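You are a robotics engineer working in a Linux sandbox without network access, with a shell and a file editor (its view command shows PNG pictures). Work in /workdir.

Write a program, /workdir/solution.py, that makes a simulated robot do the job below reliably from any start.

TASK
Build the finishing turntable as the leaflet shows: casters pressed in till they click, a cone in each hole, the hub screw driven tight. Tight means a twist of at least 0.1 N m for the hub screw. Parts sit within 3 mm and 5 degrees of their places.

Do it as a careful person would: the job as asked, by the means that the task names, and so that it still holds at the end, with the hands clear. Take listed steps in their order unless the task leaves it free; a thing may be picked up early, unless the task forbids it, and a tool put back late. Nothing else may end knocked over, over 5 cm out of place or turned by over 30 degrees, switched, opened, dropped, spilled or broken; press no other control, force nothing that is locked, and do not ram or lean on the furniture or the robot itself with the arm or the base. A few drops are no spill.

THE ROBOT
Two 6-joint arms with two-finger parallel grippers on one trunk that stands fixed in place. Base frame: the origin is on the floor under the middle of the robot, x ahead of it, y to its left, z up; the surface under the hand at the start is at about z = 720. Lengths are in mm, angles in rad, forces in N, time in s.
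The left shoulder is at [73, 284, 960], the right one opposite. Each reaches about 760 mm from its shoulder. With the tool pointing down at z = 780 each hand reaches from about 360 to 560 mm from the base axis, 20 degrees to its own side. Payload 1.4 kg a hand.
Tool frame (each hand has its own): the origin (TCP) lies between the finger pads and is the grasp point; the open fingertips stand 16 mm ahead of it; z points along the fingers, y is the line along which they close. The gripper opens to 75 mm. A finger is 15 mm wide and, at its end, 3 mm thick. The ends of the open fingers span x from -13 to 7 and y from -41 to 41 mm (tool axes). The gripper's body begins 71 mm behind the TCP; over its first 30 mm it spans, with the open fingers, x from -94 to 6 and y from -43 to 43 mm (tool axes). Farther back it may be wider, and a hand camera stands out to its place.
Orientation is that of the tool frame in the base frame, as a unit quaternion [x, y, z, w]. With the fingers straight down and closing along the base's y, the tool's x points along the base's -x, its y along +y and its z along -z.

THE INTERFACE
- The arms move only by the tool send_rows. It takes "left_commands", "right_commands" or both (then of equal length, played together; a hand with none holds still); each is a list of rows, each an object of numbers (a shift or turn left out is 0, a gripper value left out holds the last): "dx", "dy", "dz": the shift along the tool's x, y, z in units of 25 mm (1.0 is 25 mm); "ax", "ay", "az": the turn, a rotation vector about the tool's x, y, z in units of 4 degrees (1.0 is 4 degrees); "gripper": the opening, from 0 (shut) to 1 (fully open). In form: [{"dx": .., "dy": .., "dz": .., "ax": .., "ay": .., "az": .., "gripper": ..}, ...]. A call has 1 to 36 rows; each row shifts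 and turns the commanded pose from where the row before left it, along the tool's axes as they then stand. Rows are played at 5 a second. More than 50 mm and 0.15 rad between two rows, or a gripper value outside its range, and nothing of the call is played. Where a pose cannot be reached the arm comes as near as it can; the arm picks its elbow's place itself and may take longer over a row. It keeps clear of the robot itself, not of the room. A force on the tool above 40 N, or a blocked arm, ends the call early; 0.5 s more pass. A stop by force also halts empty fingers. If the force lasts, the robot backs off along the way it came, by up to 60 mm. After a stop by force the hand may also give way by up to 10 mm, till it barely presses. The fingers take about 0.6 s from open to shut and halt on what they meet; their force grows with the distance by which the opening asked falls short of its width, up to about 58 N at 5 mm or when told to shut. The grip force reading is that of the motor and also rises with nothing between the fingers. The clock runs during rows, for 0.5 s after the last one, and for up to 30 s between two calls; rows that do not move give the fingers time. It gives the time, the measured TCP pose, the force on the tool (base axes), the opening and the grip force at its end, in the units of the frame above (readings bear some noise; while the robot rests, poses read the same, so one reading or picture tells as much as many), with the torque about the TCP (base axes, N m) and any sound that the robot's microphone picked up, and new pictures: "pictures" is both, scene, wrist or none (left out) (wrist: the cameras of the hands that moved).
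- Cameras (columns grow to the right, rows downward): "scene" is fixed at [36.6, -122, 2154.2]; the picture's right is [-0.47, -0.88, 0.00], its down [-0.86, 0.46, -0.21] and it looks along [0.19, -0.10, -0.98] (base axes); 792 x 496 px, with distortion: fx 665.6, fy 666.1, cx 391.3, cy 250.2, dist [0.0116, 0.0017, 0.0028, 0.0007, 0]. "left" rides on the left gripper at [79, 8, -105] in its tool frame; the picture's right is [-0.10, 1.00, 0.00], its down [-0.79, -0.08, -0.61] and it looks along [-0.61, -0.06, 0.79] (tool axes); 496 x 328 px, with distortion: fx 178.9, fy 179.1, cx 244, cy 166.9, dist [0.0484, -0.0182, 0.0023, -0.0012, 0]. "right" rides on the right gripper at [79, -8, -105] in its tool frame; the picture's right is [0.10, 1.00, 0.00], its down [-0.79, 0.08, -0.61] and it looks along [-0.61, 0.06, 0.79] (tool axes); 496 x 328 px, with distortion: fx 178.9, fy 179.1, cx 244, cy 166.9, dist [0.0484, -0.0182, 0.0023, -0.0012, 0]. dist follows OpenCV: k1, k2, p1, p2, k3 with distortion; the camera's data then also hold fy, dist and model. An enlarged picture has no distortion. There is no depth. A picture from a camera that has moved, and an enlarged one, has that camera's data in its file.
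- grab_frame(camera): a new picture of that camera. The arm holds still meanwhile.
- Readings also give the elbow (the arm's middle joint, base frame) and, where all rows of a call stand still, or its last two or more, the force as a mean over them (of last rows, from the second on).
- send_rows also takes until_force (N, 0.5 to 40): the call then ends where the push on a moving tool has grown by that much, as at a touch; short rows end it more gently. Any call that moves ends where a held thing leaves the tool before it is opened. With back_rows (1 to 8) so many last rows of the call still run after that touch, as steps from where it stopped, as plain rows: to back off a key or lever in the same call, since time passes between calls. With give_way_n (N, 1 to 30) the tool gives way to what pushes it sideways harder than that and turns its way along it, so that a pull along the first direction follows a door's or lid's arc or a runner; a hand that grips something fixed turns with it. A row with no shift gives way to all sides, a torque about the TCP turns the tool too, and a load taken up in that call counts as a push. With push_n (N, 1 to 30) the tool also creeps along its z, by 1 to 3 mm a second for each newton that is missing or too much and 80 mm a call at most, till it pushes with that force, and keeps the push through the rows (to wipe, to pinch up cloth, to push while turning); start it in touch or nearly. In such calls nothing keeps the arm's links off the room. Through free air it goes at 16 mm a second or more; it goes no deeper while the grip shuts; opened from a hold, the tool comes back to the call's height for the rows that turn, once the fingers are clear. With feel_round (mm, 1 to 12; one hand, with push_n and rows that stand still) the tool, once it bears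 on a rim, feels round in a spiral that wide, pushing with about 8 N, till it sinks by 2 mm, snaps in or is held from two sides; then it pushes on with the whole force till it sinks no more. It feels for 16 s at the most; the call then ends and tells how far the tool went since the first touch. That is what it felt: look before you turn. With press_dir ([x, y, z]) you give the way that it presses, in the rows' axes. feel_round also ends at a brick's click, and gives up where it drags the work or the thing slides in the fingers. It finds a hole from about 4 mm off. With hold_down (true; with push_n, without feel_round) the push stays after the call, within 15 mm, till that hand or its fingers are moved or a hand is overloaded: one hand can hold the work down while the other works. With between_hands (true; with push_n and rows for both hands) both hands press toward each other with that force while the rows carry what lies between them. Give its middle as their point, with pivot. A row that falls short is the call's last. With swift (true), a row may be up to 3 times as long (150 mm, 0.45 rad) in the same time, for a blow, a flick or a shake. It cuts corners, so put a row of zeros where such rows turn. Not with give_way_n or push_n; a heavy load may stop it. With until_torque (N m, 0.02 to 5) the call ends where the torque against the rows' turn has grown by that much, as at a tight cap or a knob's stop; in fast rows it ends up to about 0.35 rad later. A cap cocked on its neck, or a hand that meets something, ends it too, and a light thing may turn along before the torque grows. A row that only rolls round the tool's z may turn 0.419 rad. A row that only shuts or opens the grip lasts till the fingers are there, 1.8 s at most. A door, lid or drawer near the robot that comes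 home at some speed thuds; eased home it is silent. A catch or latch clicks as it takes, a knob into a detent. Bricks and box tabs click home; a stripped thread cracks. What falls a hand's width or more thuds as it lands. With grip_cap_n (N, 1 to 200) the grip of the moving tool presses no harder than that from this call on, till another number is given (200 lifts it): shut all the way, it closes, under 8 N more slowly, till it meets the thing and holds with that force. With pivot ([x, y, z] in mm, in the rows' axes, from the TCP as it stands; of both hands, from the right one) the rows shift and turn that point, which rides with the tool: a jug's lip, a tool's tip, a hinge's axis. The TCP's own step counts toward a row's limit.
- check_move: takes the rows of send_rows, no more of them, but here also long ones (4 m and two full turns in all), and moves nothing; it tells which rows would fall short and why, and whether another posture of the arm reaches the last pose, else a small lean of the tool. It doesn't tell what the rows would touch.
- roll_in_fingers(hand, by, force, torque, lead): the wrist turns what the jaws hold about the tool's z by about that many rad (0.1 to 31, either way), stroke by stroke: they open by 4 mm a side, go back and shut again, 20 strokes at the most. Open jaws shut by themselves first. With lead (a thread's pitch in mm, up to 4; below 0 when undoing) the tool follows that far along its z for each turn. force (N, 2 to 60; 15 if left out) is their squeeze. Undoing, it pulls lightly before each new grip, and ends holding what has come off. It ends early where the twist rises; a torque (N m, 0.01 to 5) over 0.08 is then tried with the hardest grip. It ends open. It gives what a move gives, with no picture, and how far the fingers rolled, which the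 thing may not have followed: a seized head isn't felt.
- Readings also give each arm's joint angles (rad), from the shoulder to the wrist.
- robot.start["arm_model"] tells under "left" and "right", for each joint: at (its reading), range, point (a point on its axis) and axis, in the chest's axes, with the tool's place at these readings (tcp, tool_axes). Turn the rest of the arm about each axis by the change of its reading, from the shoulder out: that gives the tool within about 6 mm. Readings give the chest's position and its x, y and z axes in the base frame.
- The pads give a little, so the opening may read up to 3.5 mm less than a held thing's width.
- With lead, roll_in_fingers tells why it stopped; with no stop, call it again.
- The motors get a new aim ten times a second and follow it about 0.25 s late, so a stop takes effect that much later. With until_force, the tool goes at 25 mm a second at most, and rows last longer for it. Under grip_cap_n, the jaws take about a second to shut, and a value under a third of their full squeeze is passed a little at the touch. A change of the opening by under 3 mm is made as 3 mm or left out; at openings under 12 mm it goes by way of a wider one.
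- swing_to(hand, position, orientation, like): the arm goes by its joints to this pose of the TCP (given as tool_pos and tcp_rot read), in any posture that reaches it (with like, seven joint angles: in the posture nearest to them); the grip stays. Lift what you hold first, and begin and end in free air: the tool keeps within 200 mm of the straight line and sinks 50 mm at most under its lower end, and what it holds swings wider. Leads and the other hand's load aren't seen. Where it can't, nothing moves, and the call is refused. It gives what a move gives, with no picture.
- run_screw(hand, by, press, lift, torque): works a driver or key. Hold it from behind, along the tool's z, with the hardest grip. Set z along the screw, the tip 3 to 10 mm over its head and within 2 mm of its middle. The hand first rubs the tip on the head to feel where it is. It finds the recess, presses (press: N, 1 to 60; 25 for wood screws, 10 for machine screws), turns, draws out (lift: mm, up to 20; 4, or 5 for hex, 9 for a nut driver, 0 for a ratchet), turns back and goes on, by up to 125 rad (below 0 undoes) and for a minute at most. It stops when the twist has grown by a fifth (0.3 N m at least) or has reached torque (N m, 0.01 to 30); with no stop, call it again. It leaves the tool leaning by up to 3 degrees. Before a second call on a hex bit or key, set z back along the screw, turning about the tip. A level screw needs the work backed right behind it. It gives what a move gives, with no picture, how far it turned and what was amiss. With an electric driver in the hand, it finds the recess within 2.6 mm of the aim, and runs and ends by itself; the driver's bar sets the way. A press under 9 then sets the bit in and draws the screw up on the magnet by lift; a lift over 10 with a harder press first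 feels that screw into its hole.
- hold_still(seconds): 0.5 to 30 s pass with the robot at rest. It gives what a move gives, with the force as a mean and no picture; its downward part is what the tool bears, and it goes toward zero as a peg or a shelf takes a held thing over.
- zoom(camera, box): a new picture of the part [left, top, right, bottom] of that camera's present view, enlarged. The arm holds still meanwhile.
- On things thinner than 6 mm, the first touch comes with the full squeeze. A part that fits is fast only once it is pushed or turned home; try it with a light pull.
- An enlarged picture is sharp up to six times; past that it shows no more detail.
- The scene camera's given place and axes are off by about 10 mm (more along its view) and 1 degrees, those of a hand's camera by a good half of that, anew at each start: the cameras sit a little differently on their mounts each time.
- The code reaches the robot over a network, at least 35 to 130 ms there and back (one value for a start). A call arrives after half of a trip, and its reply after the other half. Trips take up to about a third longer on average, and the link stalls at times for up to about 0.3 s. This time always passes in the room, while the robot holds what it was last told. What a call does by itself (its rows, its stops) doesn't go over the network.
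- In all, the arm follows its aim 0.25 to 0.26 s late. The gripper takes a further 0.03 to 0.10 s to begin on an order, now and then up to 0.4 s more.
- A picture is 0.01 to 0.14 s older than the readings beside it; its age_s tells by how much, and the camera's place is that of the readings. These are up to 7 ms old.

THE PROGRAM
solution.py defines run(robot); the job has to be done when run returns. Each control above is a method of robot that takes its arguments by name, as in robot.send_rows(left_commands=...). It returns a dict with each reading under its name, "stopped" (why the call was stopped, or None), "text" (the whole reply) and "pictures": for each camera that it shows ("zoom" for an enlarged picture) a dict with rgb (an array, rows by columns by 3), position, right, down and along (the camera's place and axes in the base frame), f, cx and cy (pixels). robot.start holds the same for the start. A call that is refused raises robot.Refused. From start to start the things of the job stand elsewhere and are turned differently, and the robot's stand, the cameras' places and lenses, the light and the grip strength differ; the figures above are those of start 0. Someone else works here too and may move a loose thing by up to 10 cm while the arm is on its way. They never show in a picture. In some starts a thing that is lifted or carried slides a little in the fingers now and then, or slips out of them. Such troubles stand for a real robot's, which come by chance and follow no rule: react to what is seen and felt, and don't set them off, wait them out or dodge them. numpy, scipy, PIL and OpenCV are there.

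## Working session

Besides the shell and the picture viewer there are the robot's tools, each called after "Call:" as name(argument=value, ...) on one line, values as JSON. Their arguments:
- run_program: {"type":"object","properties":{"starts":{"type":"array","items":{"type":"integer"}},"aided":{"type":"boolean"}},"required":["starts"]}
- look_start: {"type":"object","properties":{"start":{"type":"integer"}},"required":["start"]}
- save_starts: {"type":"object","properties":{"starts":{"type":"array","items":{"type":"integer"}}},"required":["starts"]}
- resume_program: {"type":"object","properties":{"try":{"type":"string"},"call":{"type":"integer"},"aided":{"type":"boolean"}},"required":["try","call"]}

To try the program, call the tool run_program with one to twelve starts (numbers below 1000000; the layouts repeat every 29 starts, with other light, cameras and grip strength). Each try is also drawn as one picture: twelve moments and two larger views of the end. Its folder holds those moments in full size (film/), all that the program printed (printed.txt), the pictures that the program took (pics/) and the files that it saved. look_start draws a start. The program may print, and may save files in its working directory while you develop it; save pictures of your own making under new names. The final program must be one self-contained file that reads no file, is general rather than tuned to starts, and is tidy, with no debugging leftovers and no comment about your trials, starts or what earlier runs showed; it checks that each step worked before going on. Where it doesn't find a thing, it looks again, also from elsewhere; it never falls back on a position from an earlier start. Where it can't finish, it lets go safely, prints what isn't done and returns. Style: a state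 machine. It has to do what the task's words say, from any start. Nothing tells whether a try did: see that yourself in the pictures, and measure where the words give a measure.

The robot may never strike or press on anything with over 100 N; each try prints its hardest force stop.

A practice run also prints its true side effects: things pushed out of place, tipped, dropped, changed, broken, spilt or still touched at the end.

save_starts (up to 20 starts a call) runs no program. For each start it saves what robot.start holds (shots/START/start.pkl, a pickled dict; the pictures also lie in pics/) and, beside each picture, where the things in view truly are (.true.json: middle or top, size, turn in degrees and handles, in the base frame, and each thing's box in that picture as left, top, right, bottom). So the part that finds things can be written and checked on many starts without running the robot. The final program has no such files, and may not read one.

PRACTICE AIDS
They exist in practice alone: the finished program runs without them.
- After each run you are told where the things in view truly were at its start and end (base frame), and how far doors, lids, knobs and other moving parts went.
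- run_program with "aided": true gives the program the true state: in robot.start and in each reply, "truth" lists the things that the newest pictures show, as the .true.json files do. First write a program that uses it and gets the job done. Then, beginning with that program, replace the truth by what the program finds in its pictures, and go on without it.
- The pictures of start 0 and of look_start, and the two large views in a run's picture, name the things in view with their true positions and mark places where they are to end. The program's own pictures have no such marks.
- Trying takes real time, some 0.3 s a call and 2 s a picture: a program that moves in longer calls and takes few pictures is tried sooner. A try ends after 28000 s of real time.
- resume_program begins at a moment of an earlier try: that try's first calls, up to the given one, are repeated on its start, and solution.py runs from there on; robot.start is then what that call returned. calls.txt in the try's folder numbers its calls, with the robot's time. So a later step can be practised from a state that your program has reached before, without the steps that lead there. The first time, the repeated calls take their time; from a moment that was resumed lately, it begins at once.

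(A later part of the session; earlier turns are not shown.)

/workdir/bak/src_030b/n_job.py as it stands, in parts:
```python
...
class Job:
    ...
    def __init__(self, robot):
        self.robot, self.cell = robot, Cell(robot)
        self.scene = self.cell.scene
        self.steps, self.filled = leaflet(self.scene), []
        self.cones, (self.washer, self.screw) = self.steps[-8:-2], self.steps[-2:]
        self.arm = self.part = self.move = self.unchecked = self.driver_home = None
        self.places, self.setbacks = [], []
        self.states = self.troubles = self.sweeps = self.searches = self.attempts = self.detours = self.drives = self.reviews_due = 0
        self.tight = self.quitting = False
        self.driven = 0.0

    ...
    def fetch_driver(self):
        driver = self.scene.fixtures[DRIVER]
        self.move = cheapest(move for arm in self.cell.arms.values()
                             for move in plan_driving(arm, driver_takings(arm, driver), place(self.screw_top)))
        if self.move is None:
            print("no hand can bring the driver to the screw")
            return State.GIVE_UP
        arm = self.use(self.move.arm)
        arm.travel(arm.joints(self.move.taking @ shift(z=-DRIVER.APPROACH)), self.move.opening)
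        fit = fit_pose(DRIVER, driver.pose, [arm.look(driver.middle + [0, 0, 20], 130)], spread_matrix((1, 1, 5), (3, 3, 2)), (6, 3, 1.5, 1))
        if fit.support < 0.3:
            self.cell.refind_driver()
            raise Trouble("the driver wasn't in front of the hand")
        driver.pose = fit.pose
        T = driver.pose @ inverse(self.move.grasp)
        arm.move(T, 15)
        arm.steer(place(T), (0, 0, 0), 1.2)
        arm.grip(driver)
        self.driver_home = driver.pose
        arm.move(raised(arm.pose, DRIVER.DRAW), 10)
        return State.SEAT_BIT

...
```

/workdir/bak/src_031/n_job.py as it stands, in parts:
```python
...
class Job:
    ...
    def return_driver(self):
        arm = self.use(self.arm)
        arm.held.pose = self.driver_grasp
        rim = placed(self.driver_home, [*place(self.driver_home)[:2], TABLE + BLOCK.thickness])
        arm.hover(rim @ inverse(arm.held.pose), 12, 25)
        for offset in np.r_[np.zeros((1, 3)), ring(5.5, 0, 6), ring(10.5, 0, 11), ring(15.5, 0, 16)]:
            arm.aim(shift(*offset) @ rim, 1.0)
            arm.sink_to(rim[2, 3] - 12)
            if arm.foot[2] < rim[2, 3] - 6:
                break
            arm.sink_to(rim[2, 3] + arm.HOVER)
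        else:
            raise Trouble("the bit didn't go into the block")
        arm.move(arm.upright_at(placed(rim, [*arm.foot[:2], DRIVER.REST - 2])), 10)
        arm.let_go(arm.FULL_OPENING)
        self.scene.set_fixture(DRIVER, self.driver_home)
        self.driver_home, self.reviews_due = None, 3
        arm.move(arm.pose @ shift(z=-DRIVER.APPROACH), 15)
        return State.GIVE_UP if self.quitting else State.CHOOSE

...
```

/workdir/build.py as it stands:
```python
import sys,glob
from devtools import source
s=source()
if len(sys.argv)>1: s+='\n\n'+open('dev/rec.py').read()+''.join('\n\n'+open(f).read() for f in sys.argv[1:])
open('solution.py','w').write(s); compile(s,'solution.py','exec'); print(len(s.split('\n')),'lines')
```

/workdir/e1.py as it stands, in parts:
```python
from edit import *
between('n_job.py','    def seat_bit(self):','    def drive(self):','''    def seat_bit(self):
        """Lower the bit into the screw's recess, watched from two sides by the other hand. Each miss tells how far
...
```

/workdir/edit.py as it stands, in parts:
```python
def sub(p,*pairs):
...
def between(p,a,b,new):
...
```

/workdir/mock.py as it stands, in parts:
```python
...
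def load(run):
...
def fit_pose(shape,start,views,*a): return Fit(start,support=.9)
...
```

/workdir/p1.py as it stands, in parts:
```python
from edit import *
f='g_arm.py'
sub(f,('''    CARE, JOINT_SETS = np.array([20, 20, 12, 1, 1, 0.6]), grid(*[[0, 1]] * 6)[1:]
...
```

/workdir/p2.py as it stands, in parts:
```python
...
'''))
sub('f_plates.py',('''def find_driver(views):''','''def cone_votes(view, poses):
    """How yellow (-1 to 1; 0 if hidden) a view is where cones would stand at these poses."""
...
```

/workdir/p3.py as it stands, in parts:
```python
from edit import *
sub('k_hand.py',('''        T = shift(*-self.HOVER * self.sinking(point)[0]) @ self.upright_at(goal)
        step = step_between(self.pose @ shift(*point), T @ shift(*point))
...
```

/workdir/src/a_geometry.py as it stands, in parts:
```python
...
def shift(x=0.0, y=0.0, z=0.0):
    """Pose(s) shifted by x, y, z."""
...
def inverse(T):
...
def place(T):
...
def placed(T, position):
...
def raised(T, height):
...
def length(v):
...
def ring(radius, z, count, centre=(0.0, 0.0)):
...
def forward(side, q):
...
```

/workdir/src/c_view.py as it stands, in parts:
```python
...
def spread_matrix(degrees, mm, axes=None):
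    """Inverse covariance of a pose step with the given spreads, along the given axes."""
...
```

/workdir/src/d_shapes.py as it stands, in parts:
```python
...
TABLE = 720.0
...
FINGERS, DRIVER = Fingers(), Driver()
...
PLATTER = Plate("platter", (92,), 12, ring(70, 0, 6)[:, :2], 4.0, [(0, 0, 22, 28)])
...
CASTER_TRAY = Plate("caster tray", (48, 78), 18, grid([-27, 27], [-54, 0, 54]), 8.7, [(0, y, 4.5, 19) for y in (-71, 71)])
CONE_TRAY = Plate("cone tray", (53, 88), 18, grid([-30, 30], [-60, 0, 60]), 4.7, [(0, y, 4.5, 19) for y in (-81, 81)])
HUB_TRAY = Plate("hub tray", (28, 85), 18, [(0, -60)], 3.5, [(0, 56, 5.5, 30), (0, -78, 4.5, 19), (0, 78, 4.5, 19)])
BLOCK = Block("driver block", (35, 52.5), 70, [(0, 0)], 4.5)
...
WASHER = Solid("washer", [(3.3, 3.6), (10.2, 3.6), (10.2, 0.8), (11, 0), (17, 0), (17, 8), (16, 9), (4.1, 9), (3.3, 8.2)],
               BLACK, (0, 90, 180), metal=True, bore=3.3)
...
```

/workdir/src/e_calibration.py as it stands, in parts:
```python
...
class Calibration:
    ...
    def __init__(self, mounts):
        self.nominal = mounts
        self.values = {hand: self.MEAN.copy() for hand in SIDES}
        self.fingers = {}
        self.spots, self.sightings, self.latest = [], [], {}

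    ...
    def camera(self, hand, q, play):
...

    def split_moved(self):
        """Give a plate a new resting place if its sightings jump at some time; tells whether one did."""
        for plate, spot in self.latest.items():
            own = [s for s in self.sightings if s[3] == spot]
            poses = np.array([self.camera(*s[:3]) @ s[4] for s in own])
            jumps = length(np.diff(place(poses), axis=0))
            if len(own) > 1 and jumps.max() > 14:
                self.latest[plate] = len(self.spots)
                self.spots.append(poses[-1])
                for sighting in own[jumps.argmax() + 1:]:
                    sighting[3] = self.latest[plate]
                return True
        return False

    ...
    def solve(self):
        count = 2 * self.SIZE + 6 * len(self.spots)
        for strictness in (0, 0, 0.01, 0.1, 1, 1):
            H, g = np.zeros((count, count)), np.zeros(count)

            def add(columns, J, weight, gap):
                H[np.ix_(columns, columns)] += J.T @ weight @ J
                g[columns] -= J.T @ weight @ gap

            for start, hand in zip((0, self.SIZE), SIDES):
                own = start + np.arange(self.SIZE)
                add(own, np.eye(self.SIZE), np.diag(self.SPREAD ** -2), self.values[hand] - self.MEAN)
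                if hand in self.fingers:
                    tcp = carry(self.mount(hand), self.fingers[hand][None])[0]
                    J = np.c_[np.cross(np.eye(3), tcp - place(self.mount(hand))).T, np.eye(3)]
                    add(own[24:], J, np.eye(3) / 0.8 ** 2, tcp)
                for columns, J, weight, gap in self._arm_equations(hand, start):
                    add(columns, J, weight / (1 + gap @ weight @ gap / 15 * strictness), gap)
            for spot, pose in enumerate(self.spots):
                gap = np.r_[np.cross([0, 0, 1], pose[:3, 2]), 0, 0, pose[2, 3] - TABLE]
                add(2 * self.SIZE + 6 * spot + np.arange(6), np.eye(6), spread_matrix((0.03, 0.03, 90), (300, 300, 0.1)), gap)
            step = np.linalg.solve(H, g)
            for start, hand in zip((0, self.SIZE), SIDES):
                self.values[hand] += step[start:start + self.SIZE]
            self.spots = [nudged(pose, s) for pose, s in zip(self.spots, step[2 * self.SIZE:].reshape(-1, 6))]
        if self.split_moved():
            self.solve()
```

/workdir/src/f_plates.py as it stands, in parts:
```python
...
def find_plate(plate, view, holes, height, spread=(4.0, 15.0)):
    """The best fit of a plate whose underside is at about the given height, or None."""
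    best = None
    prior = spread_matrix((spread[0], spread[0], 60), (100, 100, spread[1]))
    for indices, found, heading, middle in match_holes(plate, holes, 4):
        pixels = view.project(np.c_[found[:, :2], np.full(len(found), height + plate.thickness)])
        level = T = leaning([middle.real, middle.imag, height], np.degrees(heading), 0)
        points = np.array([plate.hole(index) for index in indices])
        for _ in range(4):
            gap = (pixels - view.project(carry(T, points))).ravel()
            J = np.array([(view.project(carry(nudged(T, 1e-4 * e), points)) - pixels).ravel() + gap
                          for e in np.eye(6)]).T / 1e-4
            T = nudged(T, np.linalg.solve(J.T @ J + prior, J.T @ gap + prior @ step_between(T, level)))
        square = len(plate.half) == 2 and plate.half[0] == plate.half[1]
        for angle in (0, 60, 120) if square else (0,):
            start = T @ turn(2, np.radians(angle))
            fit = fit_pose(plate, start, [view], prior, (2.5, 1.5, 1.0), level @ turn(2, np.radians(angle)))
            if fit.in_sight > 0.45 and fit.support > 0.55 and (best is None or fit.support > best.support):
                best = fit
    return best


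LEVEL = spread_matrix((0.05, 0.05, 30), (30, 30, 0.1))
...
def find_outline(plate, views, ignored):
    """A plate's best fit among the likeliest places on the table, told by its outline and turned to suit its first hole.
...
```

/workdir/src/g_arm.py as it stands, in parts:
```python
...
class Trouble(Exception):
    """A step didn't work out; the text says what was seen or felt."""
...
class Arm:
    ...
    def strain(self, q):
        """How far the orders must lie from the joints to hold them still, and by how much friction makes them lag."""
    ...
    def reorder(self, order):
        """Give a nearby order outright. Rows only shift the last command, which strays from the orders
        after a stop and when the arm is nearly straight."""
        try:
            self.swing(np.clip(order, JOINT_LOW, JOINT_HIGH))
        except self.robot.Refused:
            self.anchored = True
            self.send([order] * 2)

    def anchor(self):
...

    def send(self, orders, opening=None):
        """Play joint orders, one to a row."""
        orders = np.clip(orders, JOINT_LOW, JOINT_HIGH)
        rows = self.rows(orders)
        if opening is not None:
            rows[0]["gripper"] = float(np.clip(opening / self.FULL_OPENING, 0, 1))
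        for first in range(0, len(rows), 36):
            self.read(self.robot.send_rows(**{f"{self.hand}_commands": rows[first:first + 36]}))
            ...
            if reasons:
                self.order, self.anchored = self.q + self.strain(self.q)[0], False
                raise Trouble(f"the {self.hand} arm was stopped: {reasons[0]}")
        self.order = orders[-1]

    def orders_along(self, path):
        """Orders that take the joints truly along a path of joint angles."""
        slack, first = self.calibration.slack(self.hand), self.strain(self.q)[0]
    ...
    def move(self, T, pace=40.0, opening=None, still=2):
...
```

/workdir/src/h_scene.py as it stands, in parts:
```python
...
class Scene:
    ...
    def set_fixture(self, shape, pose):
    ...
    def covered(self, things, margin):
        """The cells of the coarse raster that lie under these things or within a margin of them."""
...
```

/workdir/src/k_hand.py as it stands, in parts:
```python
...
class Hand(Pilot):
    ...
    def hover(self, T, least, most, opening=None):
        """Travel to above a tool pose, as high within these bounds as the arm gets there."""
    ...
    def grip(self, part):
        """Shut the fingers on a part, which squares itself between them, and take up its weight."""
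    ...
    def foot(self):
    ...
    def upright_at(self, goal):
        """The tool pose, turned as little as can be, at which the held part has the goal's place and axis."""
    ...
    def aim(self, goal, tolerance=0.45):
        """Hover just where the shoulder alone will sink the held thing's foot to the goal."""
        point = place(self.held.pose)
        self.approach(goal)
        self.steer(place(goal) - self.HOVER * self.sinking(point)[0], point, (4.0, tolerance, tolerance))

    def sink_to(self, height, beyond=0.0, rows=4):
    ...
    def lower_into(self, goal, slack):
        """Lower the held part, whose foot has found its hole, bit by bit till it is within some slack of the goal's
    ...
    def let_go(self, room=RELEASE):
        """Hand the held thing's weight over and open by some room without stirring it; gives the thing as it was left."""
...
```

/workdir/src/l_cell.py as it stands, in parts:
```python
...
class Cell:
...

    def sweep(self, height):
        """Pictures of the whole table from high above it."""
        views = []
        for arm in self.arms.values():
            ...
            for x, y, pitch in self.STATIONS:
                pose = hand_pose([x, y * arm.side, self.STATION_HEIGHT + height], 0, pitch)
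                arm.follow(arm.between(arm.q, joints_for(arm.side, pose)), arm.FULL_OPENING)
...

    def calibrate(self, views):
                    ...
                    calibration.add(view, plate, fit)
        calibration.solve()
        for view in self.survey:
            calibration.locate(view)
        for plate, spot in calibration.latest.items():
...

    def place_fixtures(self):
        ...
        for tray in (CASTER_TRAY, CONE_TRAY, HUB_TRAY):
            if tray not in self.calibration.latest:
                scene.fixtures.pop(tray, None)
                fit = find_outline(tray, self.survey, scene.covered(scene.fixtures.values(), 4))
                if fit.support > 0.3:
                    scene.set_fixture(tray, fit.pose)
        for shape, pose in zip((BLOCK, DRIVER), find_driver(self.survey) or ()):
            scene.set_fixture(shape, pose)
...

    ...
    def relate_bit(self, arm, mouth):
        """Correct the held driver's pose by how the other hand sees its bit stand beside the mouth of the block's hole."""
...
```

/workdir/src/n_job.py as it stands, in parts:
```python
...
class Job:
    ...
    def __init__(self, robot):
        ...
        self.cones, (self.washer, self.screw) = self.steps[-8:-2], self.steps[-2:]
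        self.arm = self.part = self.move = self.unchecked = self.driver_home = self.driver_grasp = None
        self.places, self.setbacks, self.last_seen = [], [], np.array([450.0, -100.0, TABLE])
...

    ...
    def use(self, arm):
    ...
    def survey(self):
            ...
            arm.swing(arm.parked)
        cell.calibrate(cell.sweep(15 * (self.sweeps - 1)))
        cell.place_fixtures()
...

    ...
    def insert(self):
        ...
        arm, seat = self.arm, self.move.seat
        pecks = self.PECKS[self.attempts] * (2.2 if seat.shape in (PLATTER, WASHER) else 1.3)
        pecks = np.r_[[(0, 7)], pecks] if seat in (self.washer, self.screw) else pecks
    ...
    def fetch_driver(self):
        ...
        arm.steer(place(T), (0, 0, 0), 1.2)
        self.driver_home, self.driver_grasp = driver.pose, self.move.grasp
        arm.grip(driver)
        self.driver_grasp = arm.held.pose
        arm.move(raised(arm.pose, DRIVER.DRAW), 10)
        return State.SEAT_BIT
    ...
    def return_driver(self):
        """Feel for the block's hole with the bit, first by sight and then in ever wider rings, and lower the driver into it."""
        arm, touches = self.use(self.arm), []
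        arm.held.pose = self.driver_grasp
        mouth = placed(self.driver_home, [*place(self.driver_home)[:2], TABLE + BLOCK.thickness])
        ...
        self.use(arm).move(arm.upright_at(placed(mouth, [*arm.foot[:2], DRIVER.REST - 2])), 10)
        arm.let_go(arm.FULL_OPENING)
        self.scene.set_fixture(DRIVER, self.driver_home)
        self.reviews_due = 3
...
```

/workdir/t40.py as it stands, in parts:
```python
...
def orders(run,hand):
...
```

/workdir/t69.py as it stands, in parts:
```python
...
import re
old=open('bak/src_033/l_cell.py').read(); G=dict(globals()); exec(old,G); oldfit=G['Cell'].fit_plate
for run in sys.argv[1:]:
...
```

```bash
cd /workdir && cp -r src bak/src_035 && cat edit.py && cat > e2.py <<'EOF'
from edit import *
sub('f_plates.py',
 ('''    best = None
    prior = spread_matrix((spread[0], spread[0], 60), (100, 100, spread[1]))''',
  '''    best, least = None, 0.7 if plate in (CASTER_TRAY, CONE_TRAY) else 0.55
    prior = spread_matrix((spread[0], spread[0], 60), (100, 100, spread[1]))'''),
 ('fit.in_sight > 0.45 and fit.support > 0.55 and','fit.in_sight > 0.45 and fit.support > least and'))
sub('e_calibration.py',
 ('self.spots, self.sightings, self.latest = [], [], {}','self.spots, self.sightings, self.latest, self.doubted = [], [], {}, []'),
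 ('''    def split_moved(self):''','''    def drop_unsound(self):
        """Forget the sightings that put a plate well off the table's height, and doubt the joint angles
        read with them; tells whether there were any."""
        sound = [abs((self.camera(*s[:3]) @ s[4])[2, 3] - TABLE) < 15 for s in self.sightings]
        self.doubted += [s[1] for s, kept in zip(self.sightings, sound) if not kept]
        self.sightings = [s for s, kept in zip(self.sightings, sound) if kept]
        self.latest = {plate: spot for plate, spot in self.latest.items() if any(s[3] == spot for s in self.sightings)}
        return not all(sound)

    def split_moved(self):'''),
 ('        if self.split_moved():','        if self.drop_unsound() or self.split_moved():'))
sub('l_cell.py',
 ('''    def sweep(self, height):
        """Pictures of the whole table from high above it."""''','''    def sweep(self, farther):
        """Pictures of the whole table from high above it, with the hands pitched so much (degrees) farther out."""'''),
 ('self.STATION_HEIGHT + height], 0, pitch)','self.STATION_HEIGHT], 0, pitch + farther)'),
 ('''        calibration.solve()
        for view in self.survey:''','''        calibration.solve()
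        self.survey = [view for view in self.survey if not any(np.allclose(view.q, q) for q in calibration.doubted)]
        for view in self.survey:'''),
 ('''            if tray not in self.calibration.latest:
                scene.fixtures.pop(tray, None)
                fit = find_outline(tray, self.survey, scene.covered(scene.fixtures.values(), 4))
                if fit.support > 0.3:
                    scene.set_fixture(tray, fit.pose)
''','''            known = scene.fixtures.pop(tray, None)
            fits = [fit_pose(tray, known.pose, self.survey, LEVEL, (1.2,))] if tray in self.calibration.latest else []
            if not fits or fits[0].support < 0.4:
                fits.append(find_outline(tray, self.survey, scene.covered(scene.fixtures.values(), 4)))
            fit = max(fits, key=lambda fit: fit.support)
            if fit.support > 0.3:
                scene.set_fixture(tray, fit.pose)
'''))
sub('g_arm.py',
 ('''            self.send([order] * 2)
''','''            self.send([order] * 2, lenient=False)
'''),
 ('''    def send(self, orders, opening=None):
        """Play joint orders, one to a row."""''','''    def send(self, orders, opening=None, lenient=True):
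        """Play joint orders, one to a row. A stop that isn't by force or by a loss may pass where
        the arm has all but arrived; a laden arm's orders lie well above it."""'''),
 ('''                self.order, self.anchored = self.q + self.strain(self.q)[0], False
                raise Trouble(''','''                self.order, self.anchored = self.q + self.strain(self.q)[0], False
                short = place(forward(self.side, orders[-1])) - place(forward(self.side, self.q))
                if lenient and length(short[:2]) < 30 and -30 < short[2] < 80 \\
                        and not any(words in reasons[0] for words in ("force", "left the tool")):
                    return self.anchor()
                raise Trouble('''))
sub('k_hand.py',
 ('point, (4.0, tolerance, tolerance))','point, (4.0, tolerance, tolerance), 7)'))
sub('n_job.py',
 ('cell.sweep(15 * (self.sweeps - 1))','cell.sweep(12 * (self.sweeps - 1))'),
 ('(2.2 if seat.shape in (PLATTER, WASHER) else 1.3)','(2.2 if seat.shape is WASHER else 1.3)'),
 ('self.unchecked = self.driver_home = self.driver_grasp = None','self.unchecked = self.driver_home = None'),
 ('''        self.driver_home, self.driver_grasp = driver.pose, self.move.grasp
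        arm.grip(driver)
        self.driver_grasp = arm.held.pose
''','''        self.driver_home = driver.pose
        arm.grip(driver)
'''))
between('n_job.py','''        arm, touches = self.use(self.arm), []
''','''        arm.let_go(arm.FULL_OPENING)
        self.scene.set_fixture(DRIVER, self.driver_home)''','''        arm = self.use(self.arm)
        mouth = placed(self.driver_home, [*place(self.driver_home)[:2], TABLE + BLOCK.thickness])
        arm.hover(mouth @ inverse(arm.held.pose), 12, 25)
        for tried, offset in enumerate(np.r_[np.zeros((4, 3)), ring(5, 0, 6), ring(10, 0, 11), ring(15, 0, 16)]):
            arm.aim(shift(*offset) @ mouth, 1.0)
            arm.sink_to(mouth[2, 3] - 20)
            if arm.foot[2] < mouth[2, 3] - 3 and arm.lower_into(raised(mouth, -30), 10) < 16:
                self.use(arm).move(arm.upright_at(placed(mouth, [*arm.foot[:2], DRIVER.REST - 2])), 10)
                break
            if tried < 3:
                self.cell.relate_bit(arm, mouth)
            mouth[2, 3] = max(mouth[2, 3], arm.foot[2])
            arm.sink_to(mouth[2, 3] + 2 * arm.HOVER)
        if arm.foot[2] > DRIVER.REST + 25:
            raise Trouble("the bit didn't go into the block")
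''')
EOF
python e2.py && sed -n '/def return_driver/,/endings/p' src/n_job.py
```

```text
def sub(p,*pairs):
    p='/workdir/src/'+p if '/' not in p else p; s=open(p).read()
    for a,b in pairs:
        assert a in s,(p,a)
        s=s.replace(a,b)
    open(p,'w').write(s)
def between(p,a,b,new):
    p='/workdir/src/'+p if '/' not in p else p; s=open(p).read(); i=s.index(a); j=s.index(b,i+1) if b else len(s)
    open(p,'w').write(s[:i]+new+s[j:])
    def return_driver(self):
        """Feel for the block's hole with the bit, first by sight and then in ever wider rings, and lower the driver into it."""
        arm = self.use(self.arm)
        mouth = placed(self.driver_home, [*place(self.driver_home)[:2], TABLE + BLOCK.thickness])
        arm.hover(mouth @ inverse(arm.held.pose), 12, 25)
        for tried, offset in enumerate(np.r_[np.zeros((4, 3)), ring(5, 0, 6), ring(10, 0, 11), ring(15, 0, 16)]):
            arm.aim(shift(*offset) @ mouth, 1.0)
            arm.sink_to(mouth[2, 3] - 20)
            if arm.foot[2] < mouth[2, 3] - 3 and arm.lower_into(raised(mouth, -30), 10) < 16:
                self.use(arm).move(arm.upright_at(placed(mouth, [*arm.foot[:2], DRIVER.REST - 2])), 10)
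                break
            if tried < 3:
                self.cell.relate_bit(arm, mouth)
            mouth[2, 3] = max(mouth[2, 3], arm.foot[2])
            arm.sink_to(mouth[2, 3] + 2 * arm.HOVER)
        if arm.foot[2] > DRIVER.REST + 25:
            raise Trouble("the bit didn't go into the block")
        arm.let_go(arm.FULL_OPENING)
        self.scene.set_fixture(DRIVER, self.driver_home)
        self.reviews_due = 3
        arm.move(arm.pose @ shift(z=-DRIVER.APPROACH), 15)
        return State.GIVE_UP if self.quitting else State.CHOOSE

    # ------------------------------------------------------------ endings
```

```bash
cd /workdir && d=runs/035_start38; awk '/^#/{n=$1} /^[A-Z_]+: |^the |^no hand|^STOPPED|^The|^Not|Error/{print n,$0}' $d/out.txt | cut -c1-100 | uniq -f1 -c; grep -n "screw" $d/out.txt | cut -c1-230 | tail -32; cat t74.py t55.py
```

```text
      1 #546 INSERT: the cone didn't go into its seat
      2 #909 PLAN: no hand can move the screw at [ 752. -112.  725.]
      3 #973 PLAN: no hand can move the screw at [388.  37. 749.]
      1 #1000 PLAN: no hand can move the screw at [388.  37. 750.]
      1 #1009 PLAN: no hand can move the screw at [388.  37. 749.]
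      1 #1018 PLAN: no hand can move the screw at [387.  37. 749.]
      2 #1036 PLAN: no hand can move the screw at [768. 165. 725.]
      2 #1091 PLAN: no hand can move the screw at [532. 424. 725.]
      1 #1101 STOPPED age 45
629:    found 1s screw(768 165 725)t81 a0.69 
630:#1030 1699s cpu239 CHOOSE screw 1
631:#1030 1699s cpu239 EXAMINE screw 1
633:#1036 1709s cpu239 PLAN screw 1
636:PLAN: no hand can move the screw at [768. 165. 725.]
637:#1036 1709s cpu239 RECOVER screw 1
638:#1041 1716s cpu239 CHOOSE screw 1
639:#1041 1716s cpu239 EXAMINE screw 1
641:#1047 1725s cpu240 PLAN screw 1
644:PLAN: no hand can move the screw at [768. 165. 725.]
645:#1047 1725s cpu240 RECOVER screw 1
646:#1052 1732s cpu240 CHOOSE screw 1
647:#1052 1732s cpu240 EXAMINE screw 1
649:#1058 1740s cpu241 SEARCH screw 1
651:#1065 1746s cpu242 CHOOSE screw 1
652:#1065 1746s cpu242 SEARCH screw 1
654:#1072 1752s cpu244 CHOOSE screw 1
655:#1072 1752s cpu244 SEARCH screw 1
657:#1079 1757s cpu245 CHOOSE screw 1
658:#1079 1757s cpu245 SEARCH screw 1
659:    found 1s screw(532 424 725)t81 a0.70 
660:#1086 1763s cpu246 CHOOSE screw 1
661:#1086 1763s cpu246 EXAMINE screw 1
663:#1091 1776s cpu247 PLAN screw 1
666:PLAN: no hand can move the screw at [532. 424. 725.]
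667:#1091 1776s cpu248 RECOVER screw 1
668:#1097 1785s cpu248 CHOOSE screw 1
669:#1097 1785s cpu248 EXAMINE screw 1
671:#1101 1793s cpu248 PLAN screw 1
674:PLAN: no hand can move the screw at [532. 424. 725.]
675:#1101 1793s cpu249 RECOVER screw 1
683:END hub screw 
exec(open('snap.py').read())
job=job_at(sys.argv[1],int(sys.argv[2]),'PLAN'); sc=job.scene; part=job.part
print(f0(part.middle),tilt_of(part.pose))
for s,t in sc.fixtures.items(): print(s.name,f0(place(t.pose)),'%.0f'%np.degrees(np.arctan2(t.pose[1,0],t.pose[0,0])),'%.0f'%t.distance(part.middle[None])[0])
for arm in job.cell.arms.values():
    arm.HOPELESS=1e4
    tk=arm.takings(part,True)
    for k in np.argsort(tk.costs)[:3]:
        T=tk.poses[k]; q=arm.joints(T[None]); g=arm.gaps(q,tk.openings[k],[part])[0]; S=np.r_[carry(T,FINGERS.spheres(tk.openings[k])[:,:3]),arm.links(q)[0]]
        print(arm.hand,'%.0f'%tk.costs[k],'slant %.0f'%(180-tilt_of(T)),'yaw %.0f'%np.degrees(np.arctan2(T[1,2],T[0,2])),'gap %.1f #%d'%(g.min(),g.argmin()),f0(S[g.argmin()]),f1(q*10),tk.openings[k])
im=np.clip((sc.clutter-720)*2,0,255).astype(np.uint8); im=cv2.cvtColor(im,cv2.COLOR_GRAY2BGR); im[sc.covered(sc.fixtures.values(),0)]=(0,160,255); im[sc.covered([part],0)]=(0,0,255)
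cv2.imwrite('view/a.png',cv2.resize(im[::-1,::-1],None,fx=3,fy=3,interpolation=0))
exec(open('snap.py').read())
job=job_at(sys.argv[1],int(sys.argv[2]),'PLAN'); t0=time.time(); print(job.plan(),'%.1fs'%(time.time()-t0)); m=job.move; T=m.taking; arm=m.arm; q=arm.joints(T[None]); g=arm.gaps(q,m.opening,[job.part])[0]
print(f0(job.part.middle),'t%.0f'%tilt_of(job.part.pose),arm.hand,'cost %.0f slant %.0f y %.2f gap %.1f #%d'%(m.cost,180-tilt_of(T),T[2,1],g.min(),g.argmin()),f1(q*10),m.opening,f1(arm.pinched(m.grasp)),'tw %.0f'%np.degrees(np.arcsin(m.grasp[1,2])),m.seat,f0(place(m.setting)))
```

```bash
cd /workdir && sed -n '/^class Plate/,/^class Driver/p' src/d_shapes.py; sed -n '283,302p' src/d_shapes.py; awk '/^#/{n=substr($1,2)+0} n>=960 && n<=1020' runs/035_start38/out.txt | grep -v "^#" | cut -c1-160 | head -20
```

```text
class Plate:
    """A flat wooden part with holes; its origin is the middle of its underside.
    Pillars and screw heads on it are given as x, y, radius and height of the top."""

    def __init__(self, name, half, thickness, holes, hole_radius, pillars=()):
        self.name, self.half, self.thickness, self.pillars = name, half, thickness, pillars
        self.holes, self.hole_radius = np.array(holes, float).reshape(-1, 2), hole_radius
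        self.turns = 6 if len(half) == 1 else 2
        if len(half) == 1:
            self.rim = ring(half[0], thickness, 40)
            self.outline = Edges.circle(half[0], thickness, 90, contrast=-1)
        else:
            self.rim = np.array([[a * half[0], b * half[1], thickness] for a, b in ((1, 1), (-1, 1), (-1, -1), (1, -1))])
            self.outline = Edges.join([Edges.line(a, b, unit((a + b) * [1, 1, 0]), 20, -1)
                                       for a, b in zip(self.rim, np.roll(self.rim, -1, 0))])
        self.all_edges = Edges.join([self.outline] + [Edges.circle(hole_radius, thickness, 16, hole, 1)
                                                      for hole in self.holes])
        self.extent, self.middle = length(self.rim).max() + 10, np.array([[0, 0, thickness / 2]])
        self.spheres = np.c_[ring(half[0] - thickness / 2, thickness / 2, 36), np.full(36, thickness / 2)]

    def hole(self, index):
        return np.r_[self.holes[index], self.thickness]

    def turned_like(self, T, other):
        """Of the poses that look the same as T, the one nearest to the other."""
        poses = T @ turn(2, 2 * np.pi * np.arange(self.turns) / self.turns)
        return poses[(poses[:, :3, 0] @ other[:3, 0]).argmax()]

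    def edges(self, view, T):
        return self.all_edges

    def hulls(self, T):
        pillars = [np.r_[ring(radius, self.thickness, 12, (x, y)), ring(radius, top, 12, (x, y))]
                   for x, y, radius, top in self.pillars]
        return [carry(T, points) for points in [np.r_[self.rim, self.rim * [1, 1, 0]]] + pillars]

    def emboss(self, ground, T):
        FINE.fill(ground, carry(T, self.rim * [*1 - 2.5 / np.resize(self.half, 2), 1]), T[2, 3] + self.thickness)
        for hole in self.holes:
            FINE.fill(ground, carry(T, ring(self.hole_radius + 1.2, 0, 16, hole)), T[2, 3])
        for x, y, radius, top in self.pillars:
            FINE.fill(ground, carry(T, ring(radius - 1.2, 0, 16, (x, y))), T[2, 3] + top)

    def distance(self, points):
        if len(self.half) == 1:
            nearest = pillar_distance(points, 0, 0, self.half[0], 0, self.thickness)
        else:
            nearest = box_distance(points, self.rim[2] * [1, 1, 0], self.rim[0])
        for x, y, radius, top in self.pillars:
            nearest = np.minimum(nearest, pillar_distance(points, x, y, radius, 0, top))
        return nearest


class Block(Plate):
    """A plate so thick that its sides show."""

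    def edges(self, view, T):
        return Edges.box(self.rim[2] * [1, 1, 0], self.rim[0], carry(inverse(T), view.eye[None])[0], outline_only=True)


class Hole:
    """The dark mouth of a hole; its origin is in the middle."""

    middle = np.zeros((1, 3))

    def __init__(self, radius):
        self.rim = Edges.circle(radius, 0, 40, contrast=1)

    def edges(self, view, T):
        return self.rim


class Solid:
    """A turned part; its origin is the middle of its lower end.

    The profile is a closed outline of radius and height, anticlockwise. Rests are the tilts at
    which it lies still on a flat top, and odd rests the unlikely ones among them. Metal shows its
    colour only where it mirrors the room above."""

    def __init__(self, name, profile, colour, rests, odd_rests=(), metal=False, bore=0.0):
        self.name, self.colour, self.rests, self.odd_rests, self.metal = name, colour, rests, odd_rests, metal
        self.profile = np.array(profile, float)
        self.radius, self.height = self.profile.max(0)
        self.extent = length(self.profile).max()
        self.middle = np.array([[0, 0, self.height / 2]])
        self.stretches = [(a, b) for a, b in zip(self.profile, np.roll(self.profile, -1, 0)) if a[0] + b[0] > 0]
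        corners = np.r_[self.profile, [[0, 0], [0, self.height]]]
        self.outer = cv2.convexHull(corners.astype(np.float32))[:, 0].astype(float)
        self.faces = unit((np.roll(self.outer, -1, 0) - self.outer)[:, ::-1] * [1, -1])
        self.hull = np.concatenate([ring(r, z, 16) for r, z in self.outer if r > 0] + [[[0, 0, self.height]]])
        self.section = cv2.fillPoly(np.zeros((int(self.height * 8) + 17, int(self.radius * 8) + 9), np.uint8),
                                    [np.round(self.profile * 8 + [0, 8]).astype(np.int32)], 1)
        self.section = cv2.erode(self.section, np.ones((3, 3), np.uint8))
        self.spheres = np.c_[self.hull[::2], np.zeros(len(self.hull[::2]))]
        self._spread_probes(bore)

    def _spread_probes(self, bore):
        """Points all over the surface, with normal, area and colour; a bore counts as a dark lid."""
        spacing = np.sqrt(self.radius * (self.radius + self.height)) / 5
        ends = [z for r, z in self.profile if r == bore]
        skins = [(a, b, self.colour) for a, b in self.stretches if max(a[0], b[0]) > bore]
        if bore:
            skins += [(np.array([0, min(ends)]), np.array([bore, min(ends)]), DARK),
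                      (np.array([bore, max(ends)]), np.array([0, max(ends)]), DARK)]
        probes = []
        for a, b, colour in skins:
            out, up = unit(b - a)[::-1] * [1, -1]
            count = int(np.ceil(length(b - a) / spacing))
            for r, z in a + (b - a) * ((np.arange(count) + 0.5) / count)[:, None]:
                around = max(int(2 * np.pi * r / spacing), 4)
                area = 2 * np.pi * r * length(b - a) / count / around
                probes.append(np.c_[ring(r, z, around), ring(out, up, around), np.tile([area, colour], (around, 1))])
        probes = np.concatenate(probes)
        self.points, self.normals, self.areas = probes[:, :3], probes[:, 3:6], probes[:, 6]
        self.colours = probes[:, 7].astype(int)
        self.skin = np.concatenate([self.points[self.colours != DARK]] + [ring(r, z, 16) for r, z in self.profile])
        self.bulk = (self.areas @ self.points / self.areas.sum())[None]
        directions = leaning(np.zeros(3), *grid(np.arange(0, 360, 15), np.arange(0, 181, 5)).T)[:, None, :3, 2]
        self.unhidden = ~self.hides(self.points + 0.3 * self.normals, directions).reshape(24, 37, -1)

    def hides(self, points, directions):
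        """Whether the part itself lies in the way from points on it along directions."""
        hidden = False
        for step in np.geomspace(0.6, 2 * self.extent, 22):
            way = points + step * directions
            row = np.clip(np.round(way[..., 2] * 8 + 8).astype(int), 0, self.section.shape[0] - 1)
            column = np.minimum(np.round(np.hypot(way[..., 0], way[..., 1]) * 8).astype(int), self.section.shape[1] - 1)
            hidden = hidden | (self.section[row, column] > 0)
        return hidden

    def areas_seen(self, eyes):
        """The probes' areas, or zero where the part hides them from the eyes (in its own axes)."""
        toward = unit(eyes - self.middle)
        heading, tilt = np.degrees([np.arctan2(toward[:, 1], toward[:, 0]), np.arccos(np.clip(toward[:, 2], -1, 1))])
        return self.areas * self.unhidden[np.rint(heading / 15).astype(int) % 24, np.rint(tilt / 5).astype(int)]

    def edges(self, view, T):
        eye = carry(inverse(T), view.eye[None])[0]
        parts = [Edges.circle(r, z, int(np.clip(3 * r, 12, 40))) for r, z in self.profile if r > 2]
        for a, b in self.stretches:
            out, up = unit(b - a)[::-1] * [1, -1]
            cosine = (a[0] - (eye[2] - a[1]) * up / max(out, 0.01)) / max(length(eye[:2]), 1e-6)
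            if out > 0.2 and length(b - a) > 1.5 and abs(cosine) < 1:
                for side in (-1, 1):
                    around = turn(2, np.arctan2(eye[1], eye[0]) + side * np.arccos(cosine))
                    start, end, normal = carry(around, np.array([(a[0], 0, a[1]), (b[0], 0, b[1]), (out, 0, up)]))
                    parts.append(Edges.line(start, end, normal, int(length(b - a) / 1.6) + 1))
        edges = Edges.join(parts)
        return edges[~self.hides(edges.points, unit(eye - edges.points))]

    def hulls(self, T):
        return [carry(T, self.hull)]

    def distance(self, points):
        flat = np.stack([length(points[..., :2]), points[..., 2]], -1)
        sides = self.faces[:, 0] > -0.5
        return (flat @ self.faces[sides].T - (self.faces * self.outer).sum(1)[sides]).max(-1)


class Rod(Solid):
    """A turned part that is told by its lengthwise edges alone."""

    def edges(self, view, T):
        edges = super().edges(view, T)
        return edges[abs(edges.tangents[:, 2]) > 0.9]


class Driver:
SCREW = Solid("screw", [(0, 0), (2.9, 0), (2.9, 16), (5.4, 16), (5.4, 18.5), (4, 20), (0, 20)], STEEL, (81, 180), metal=True)
HEAD = Solid("screw head", [(0, 13), (2.9, 13), *SCREW.profile[2:]], STEEL, ())
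BIT = Solid("bit", [(0, 0), (0.8, 0), (2.8, 8.5), (2.8, 24.5), (3.4, 25), (3.4, 86), (8.5, 86), (14.3, 94), (14.3, 113), (0, 113)], STEEL, ())
SHAFT = Rod("shaft", BIT.profile, STEEL, ())


def handled(shape, width, grips, stages, weight):
    """Tell how a part is handled: its width (mm) between the fingers, the heights on its axis at which they
    take it, the tilts at which it may be set down on the table, and its weight (N)."""
    shape.width, shape.grips, shape.stages, shape.weight = width, grips, stages, weight


handled(CONE, 28, [15], (0, 41, 115), 0.1)
handled(CASTER, 22, [17], (0, 72, 100), 0.3)
handled(SLEEVE, 20, [36], (0, 90), 0.7)
handled(WASHER, 34, [6, 3], (0, 12, 90, 95, 180), 0.1)
handled(SCREW, 10.8, [17.5], (81,), 0.05)
handled(PLATTER, 44, [19.5], (0,), 2.0)
handled(DRIVER, 43, range(150, 200, 8), (), 4.3)
KIT = {CASTER: 6, SLEEVE: 1, CONE: 6, WASHER: 1, SCREW: 1}
    found 1s screw(390 38 749)t7 a1.09 
    found 0s screw(388 37 749)t180 a0.79 
    plan 0s None
    plan 0s None
PLAN: no hand can move the screw at [388.  37. 749.]
    found 0s screw(388 37 749)t180 a1.06 
    plan 0s None
    plan 0s None
PLAN: no hand can move the screw at [388.  37. 749.]
    found 0s screw(388 37 749)t180 a0.97 
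    plan 0s None
    plan 0s None
PLAN: no hand can move the screw at [388.  37. 749.]
    found 1s screw(388 37 750)t180 a0.90 
    plan 0s None
    plan 0s None
PLAN: no hand can move the screw at [388.  37. 750.]
    found 1s screw(388 37 749)t180 a0.97 
    plan 0s None
    plan 0s None
```

```bash
cd /workdir && python build.py dev/job.py && python t74.py 035_start38 973; python t75.py 38:967-973 && cp view/a.png view/b.png
```

```text
3295 lines
snapshot (973, 1583.3, 'PLAN')
(388 37 749) 179.95798199553533
base (540 -91 720) -102 90
caster tray (412 -355 720) 180 315
cone tray (576 -356 720) 180 334
driver block (702 -307 720) -0 404
driver (702 -307 726) 1 447
hub tray (388 95 720) -0 11
platter (540 -91 756) -50 107
left 9 slant 0 yaw 86 gap 0.3 #0 (369 24 740) (7.4 9.2 14.0 7.8 15.9 -3.9) 42.400000000000006
left 9 slant 0 yaw 86 gap 0.3 #0 (371 20 740) (7.4 9.3 13.7 8.0 15.9 -3.9) 42.400000000000006
left 10 slant 0 yaw 86 gap 0.1 #0 (370 22 740) (7.4 9.3 13.9 7.9 15.9 -3.9) 42.400000000000006
right 9 slant 0 yaw 86 gap 0.3 #7 (367 26 740) (8.6 11.4 9.7 10.6 15.6 -9.3) 42.400000000000006
right 9 slant 0 yaw 86 gap 0.3 #7 (366 31 740) (8.6 11.6 9.3 10.8 15.6 -9.2) 42.400000000000006
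right 11 slant 0 yaw 86 gap 0.1 #7 (366 28 740) (8.6 11.5 9.5 10.7 15.6 -9.2) 42.400000000000006
```

View /workdir/view/b.png

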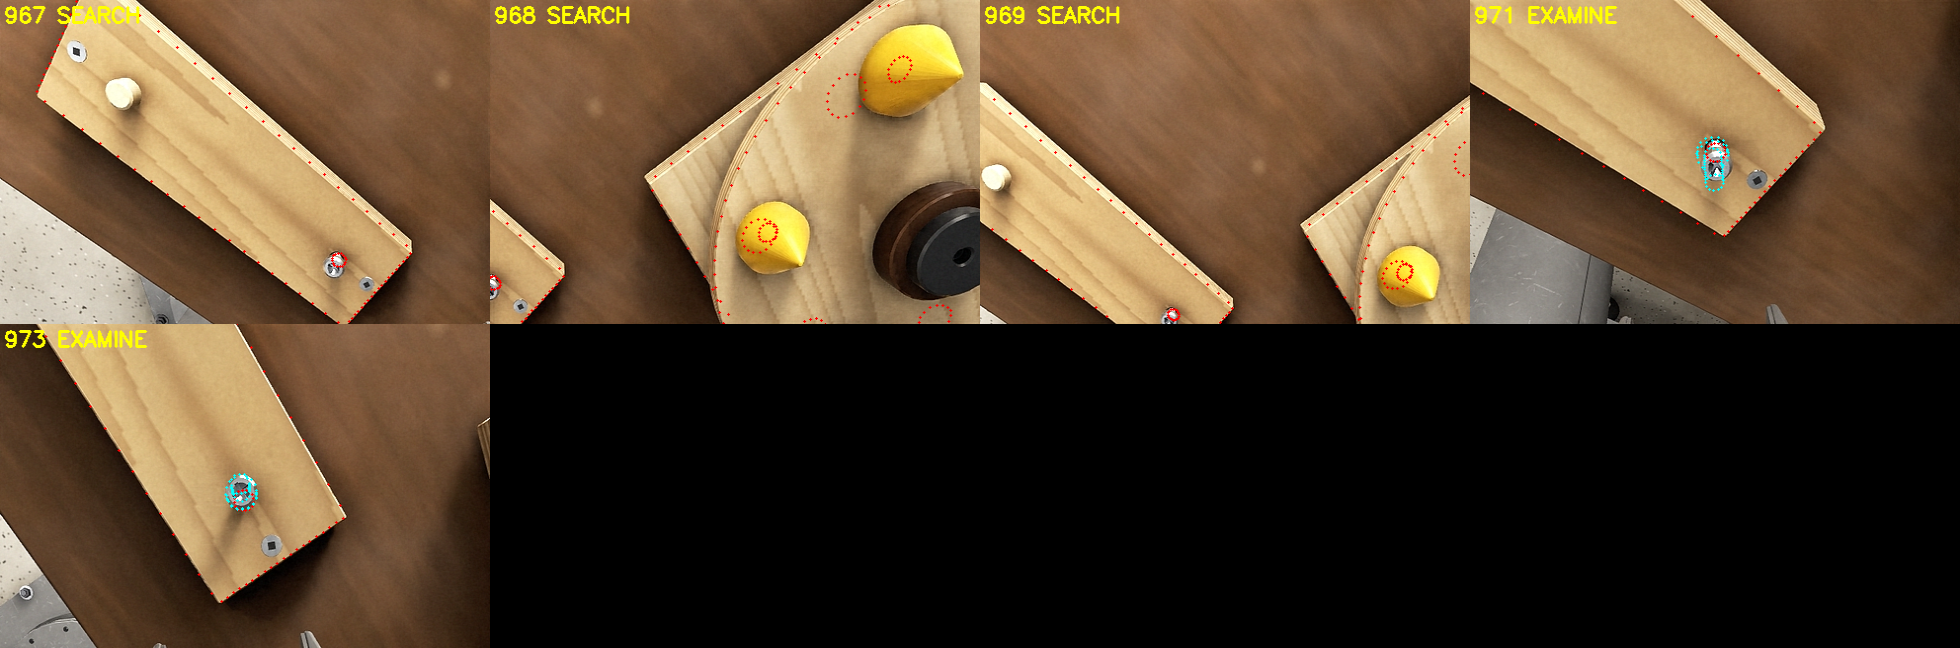

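```bash
cd /workdir && python - <<'EOF'
import json,glob
for s in sorted(glob.glob('shots/*/pics/*scene*.true.json'),key=lambda p:int(p.split('/')[1])):
    T=json.load(open(s)); T=T if isinstance(T,list) else T.get('things',T)
    sc=[t for t in T if t['name']=='hub screw']; tr=[t for t in T if 'hub' in t['name'] and 'tray' in t['name']]
    print(s.split('/')[1],[(t.get('centre'),t.get('tilt'),t.get('size')) for t in sc],[t.get('centre') for t in tr])
EOF
```

```text
0 [] []
1 [] []
2 [] []
3 [] []
4 [] []
5 [] []
6 [] []
7 [] []
8 [] []
9 [] []
10 [] []
11 [] []
12 [] []
13 [] []
14 [] []
15 [] []
16 [] []
17 [] []
18 [] []
19 [] []
20 [] []
21 [] []
22 [] []
23 [] []
24 [] []
25 [] []
26 [] []
27 [] []
28 [] []
```

```bash
cd /workdir && cat > e2.py <<'EOF'
from edit import *
sub('d_shapes.py',
 ('def __init__(self, name, half, thickness, holes, hole_radius, pillars=()):','def __init__(self, name, half, thickness, holes, hole_radius, pillars=(), hole_floor=0.0):'),
 ('self.holes, self.hole_radius = np.array(holes, float).reshape(-1, 2), hole_radius','self.holes, self.hole_radius, self.hole_floor = np.array(holes, float).reshape(-1, 2), hole_radius, hole_floor'),
 ('ring(self.hole_radius + 1.2, 0, 16, hole)), T[2, 3])','ring(self.hole_radius + 1.2, 0, 16, hole)), T[2, 3] + self.hole_floor)'),
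 ('(0, -78, 4.5, 19), (0, 78, 4.5, 19)])','(0, -78, 4.5, 19), (0, 78, 4.5, 19)], 10.0)'))
EOF
python e2.py; python build.py dev/job.py; cat t42.py; cat snap.py; python t42.py 035_start38:969 035_start38:995 035_start38:1004
```

```text
3295 lines
exec(open('snap.py').read())
from t41 import cases
# diagnose chosen EXAMINE cases: run:n
ims=[]
for spec in sys.argv[1:]:
    run,n=spec.split(':'); run=run if '_' in run else '030_start'+run
    for s,vs,T in cases(run):
        if s[0]!=int(n) and not any(v.n==int(n) for v in vs): continue
        job=restore(s[3],FakeRobot()); part=job.part; sc=job.scene
        for v in vs: job.cell.calibration.locate(v)
        ev=[Evidence(v,sc) for v in vs]
        print(spec,part.shape.name,f0(part.middle),'t%.0f'%tilt_of(part.pose),[ (t['centre'],t['tilt']) for t in T if NAMES.get(t['name']) is part.shape and length(t['centre'][:2]-part.middle[:2])<60],'crowded',sc.crowded[COARSE.index(part.middle)])
        best=[]
        for e in ev:
            for seed in e.seeds(part.shape.colour):
                if length((seed-part.middle)[:2])<45:
                    g=Guess(part.shape,seed,e.view.eye,sc,ev)
                    if g.gain:
                        per=[tuple(np.round(np.ravel(x.weigh(part.shape,g.pose[None])))) for x in g.evidence]
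                        print('  seed',f0(seed),sc.crowded[COARSE.index(seed)],'->',f0(g.middle),'t%.0f h%.0f gain %.0f edge %.0f a%.2f'%(tilt_of(g.pose),heading_of(g.pose),g.gain,g.edge_gain,g.agreement),[f0(p) for p in per]); best.append(g)
                    else: print('  seed',f0(seed),'none')
        g=sorted(best,key=lambda g:-g.gain)[:1]
        for v,e in zip(vs,ev):
            v.tag=run[9:]; ims.append(cv2.resize(draw(v,g),(392,260)))
            m=np.dstack([(e.votes[...,part.shape.colour].astype(int)+100)*1.27,(e.votes[...,e.ODD].astype(int)+10)*3,(1-e.free)*150]).astype(np.uint8); ims.append(cv2.resize(m,(392,260)))
        while len(ims)%4: ims.append(ims[0]*0)
        break
cv2.imwrite('view/a.png',np.vstack([np.hstack(ims[i:i+4]) for i in range(0,len(ims),4)]))
import sys,time,os
from devtools import *
exec(source()); exec(open('dev/rec.py').read()); exec(open('dev/job.py').read())
class FakeRobot:
    Refused=KeyError; n=t=0; truth=None
def job_at(run,n,name=None):
    s=[s for s in snapshots(run) if s[0]>=n and name in (None,s[2])][0]; print('snapshot',s[:3]); return restore(s[3],FakeRobot())
def views(run,a,b=None):
    out=[]
    with open(f'/workdir/runs/{run}/views.pkl','rb') as f:
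        while True:
            try: t=pickle.load(f)
            except Exception: break
            n=t[8].get('n',0)
            if n>(b or a): break
            if n>=a:
                p=dict(t[1],rgb=cv2.imdecode(t[1]['rgb'],1)); v=View(p,*t[2:6]); v.pose,v.tool=t[6:8]; v.tag=t[0]; v.more=t[8]; v.n=n; out.append(v)
    return out
def draw(v,things,k=1,col=(255,255,0)):
    im=cv2.resize(np.ascontiguousarray(v.rgb[...,::-1]),None,fx=k,fy=k)
    for t in things:
        if v.scale(t.middle)<50:
            for u in t.shape.edges(v,t.pose).seen(v,t.pose)[1]:
                if abs(u).max()<3000: cv2.circle(im,tuple(np.rint((u+.5)*k-.5).astype(int)),1,col,-1)
    cv2.putText(im,f'{v.n} {v.tag}',(4,22),0,.7,(0,255,255),2)
    return im
035_start38:969 screw (390 38 749) t7 [] crowded False
  seed (388 36 745) False -> (388 37 740) t3 h-134 gain 93 edge 29 a1.08 ['(63 68)', '(75 88)']
  seed (416 64 732) False -> (423 61 731) t42 h127 gain -67 edge -45 a-1.27 ['(-29 68)', '(-12 23)']
  seed (388 37 744) False -> (387 35 740) t7 h45 gain 100 edge 40 a1.18 ['(60 77)', '(68 75)']
```

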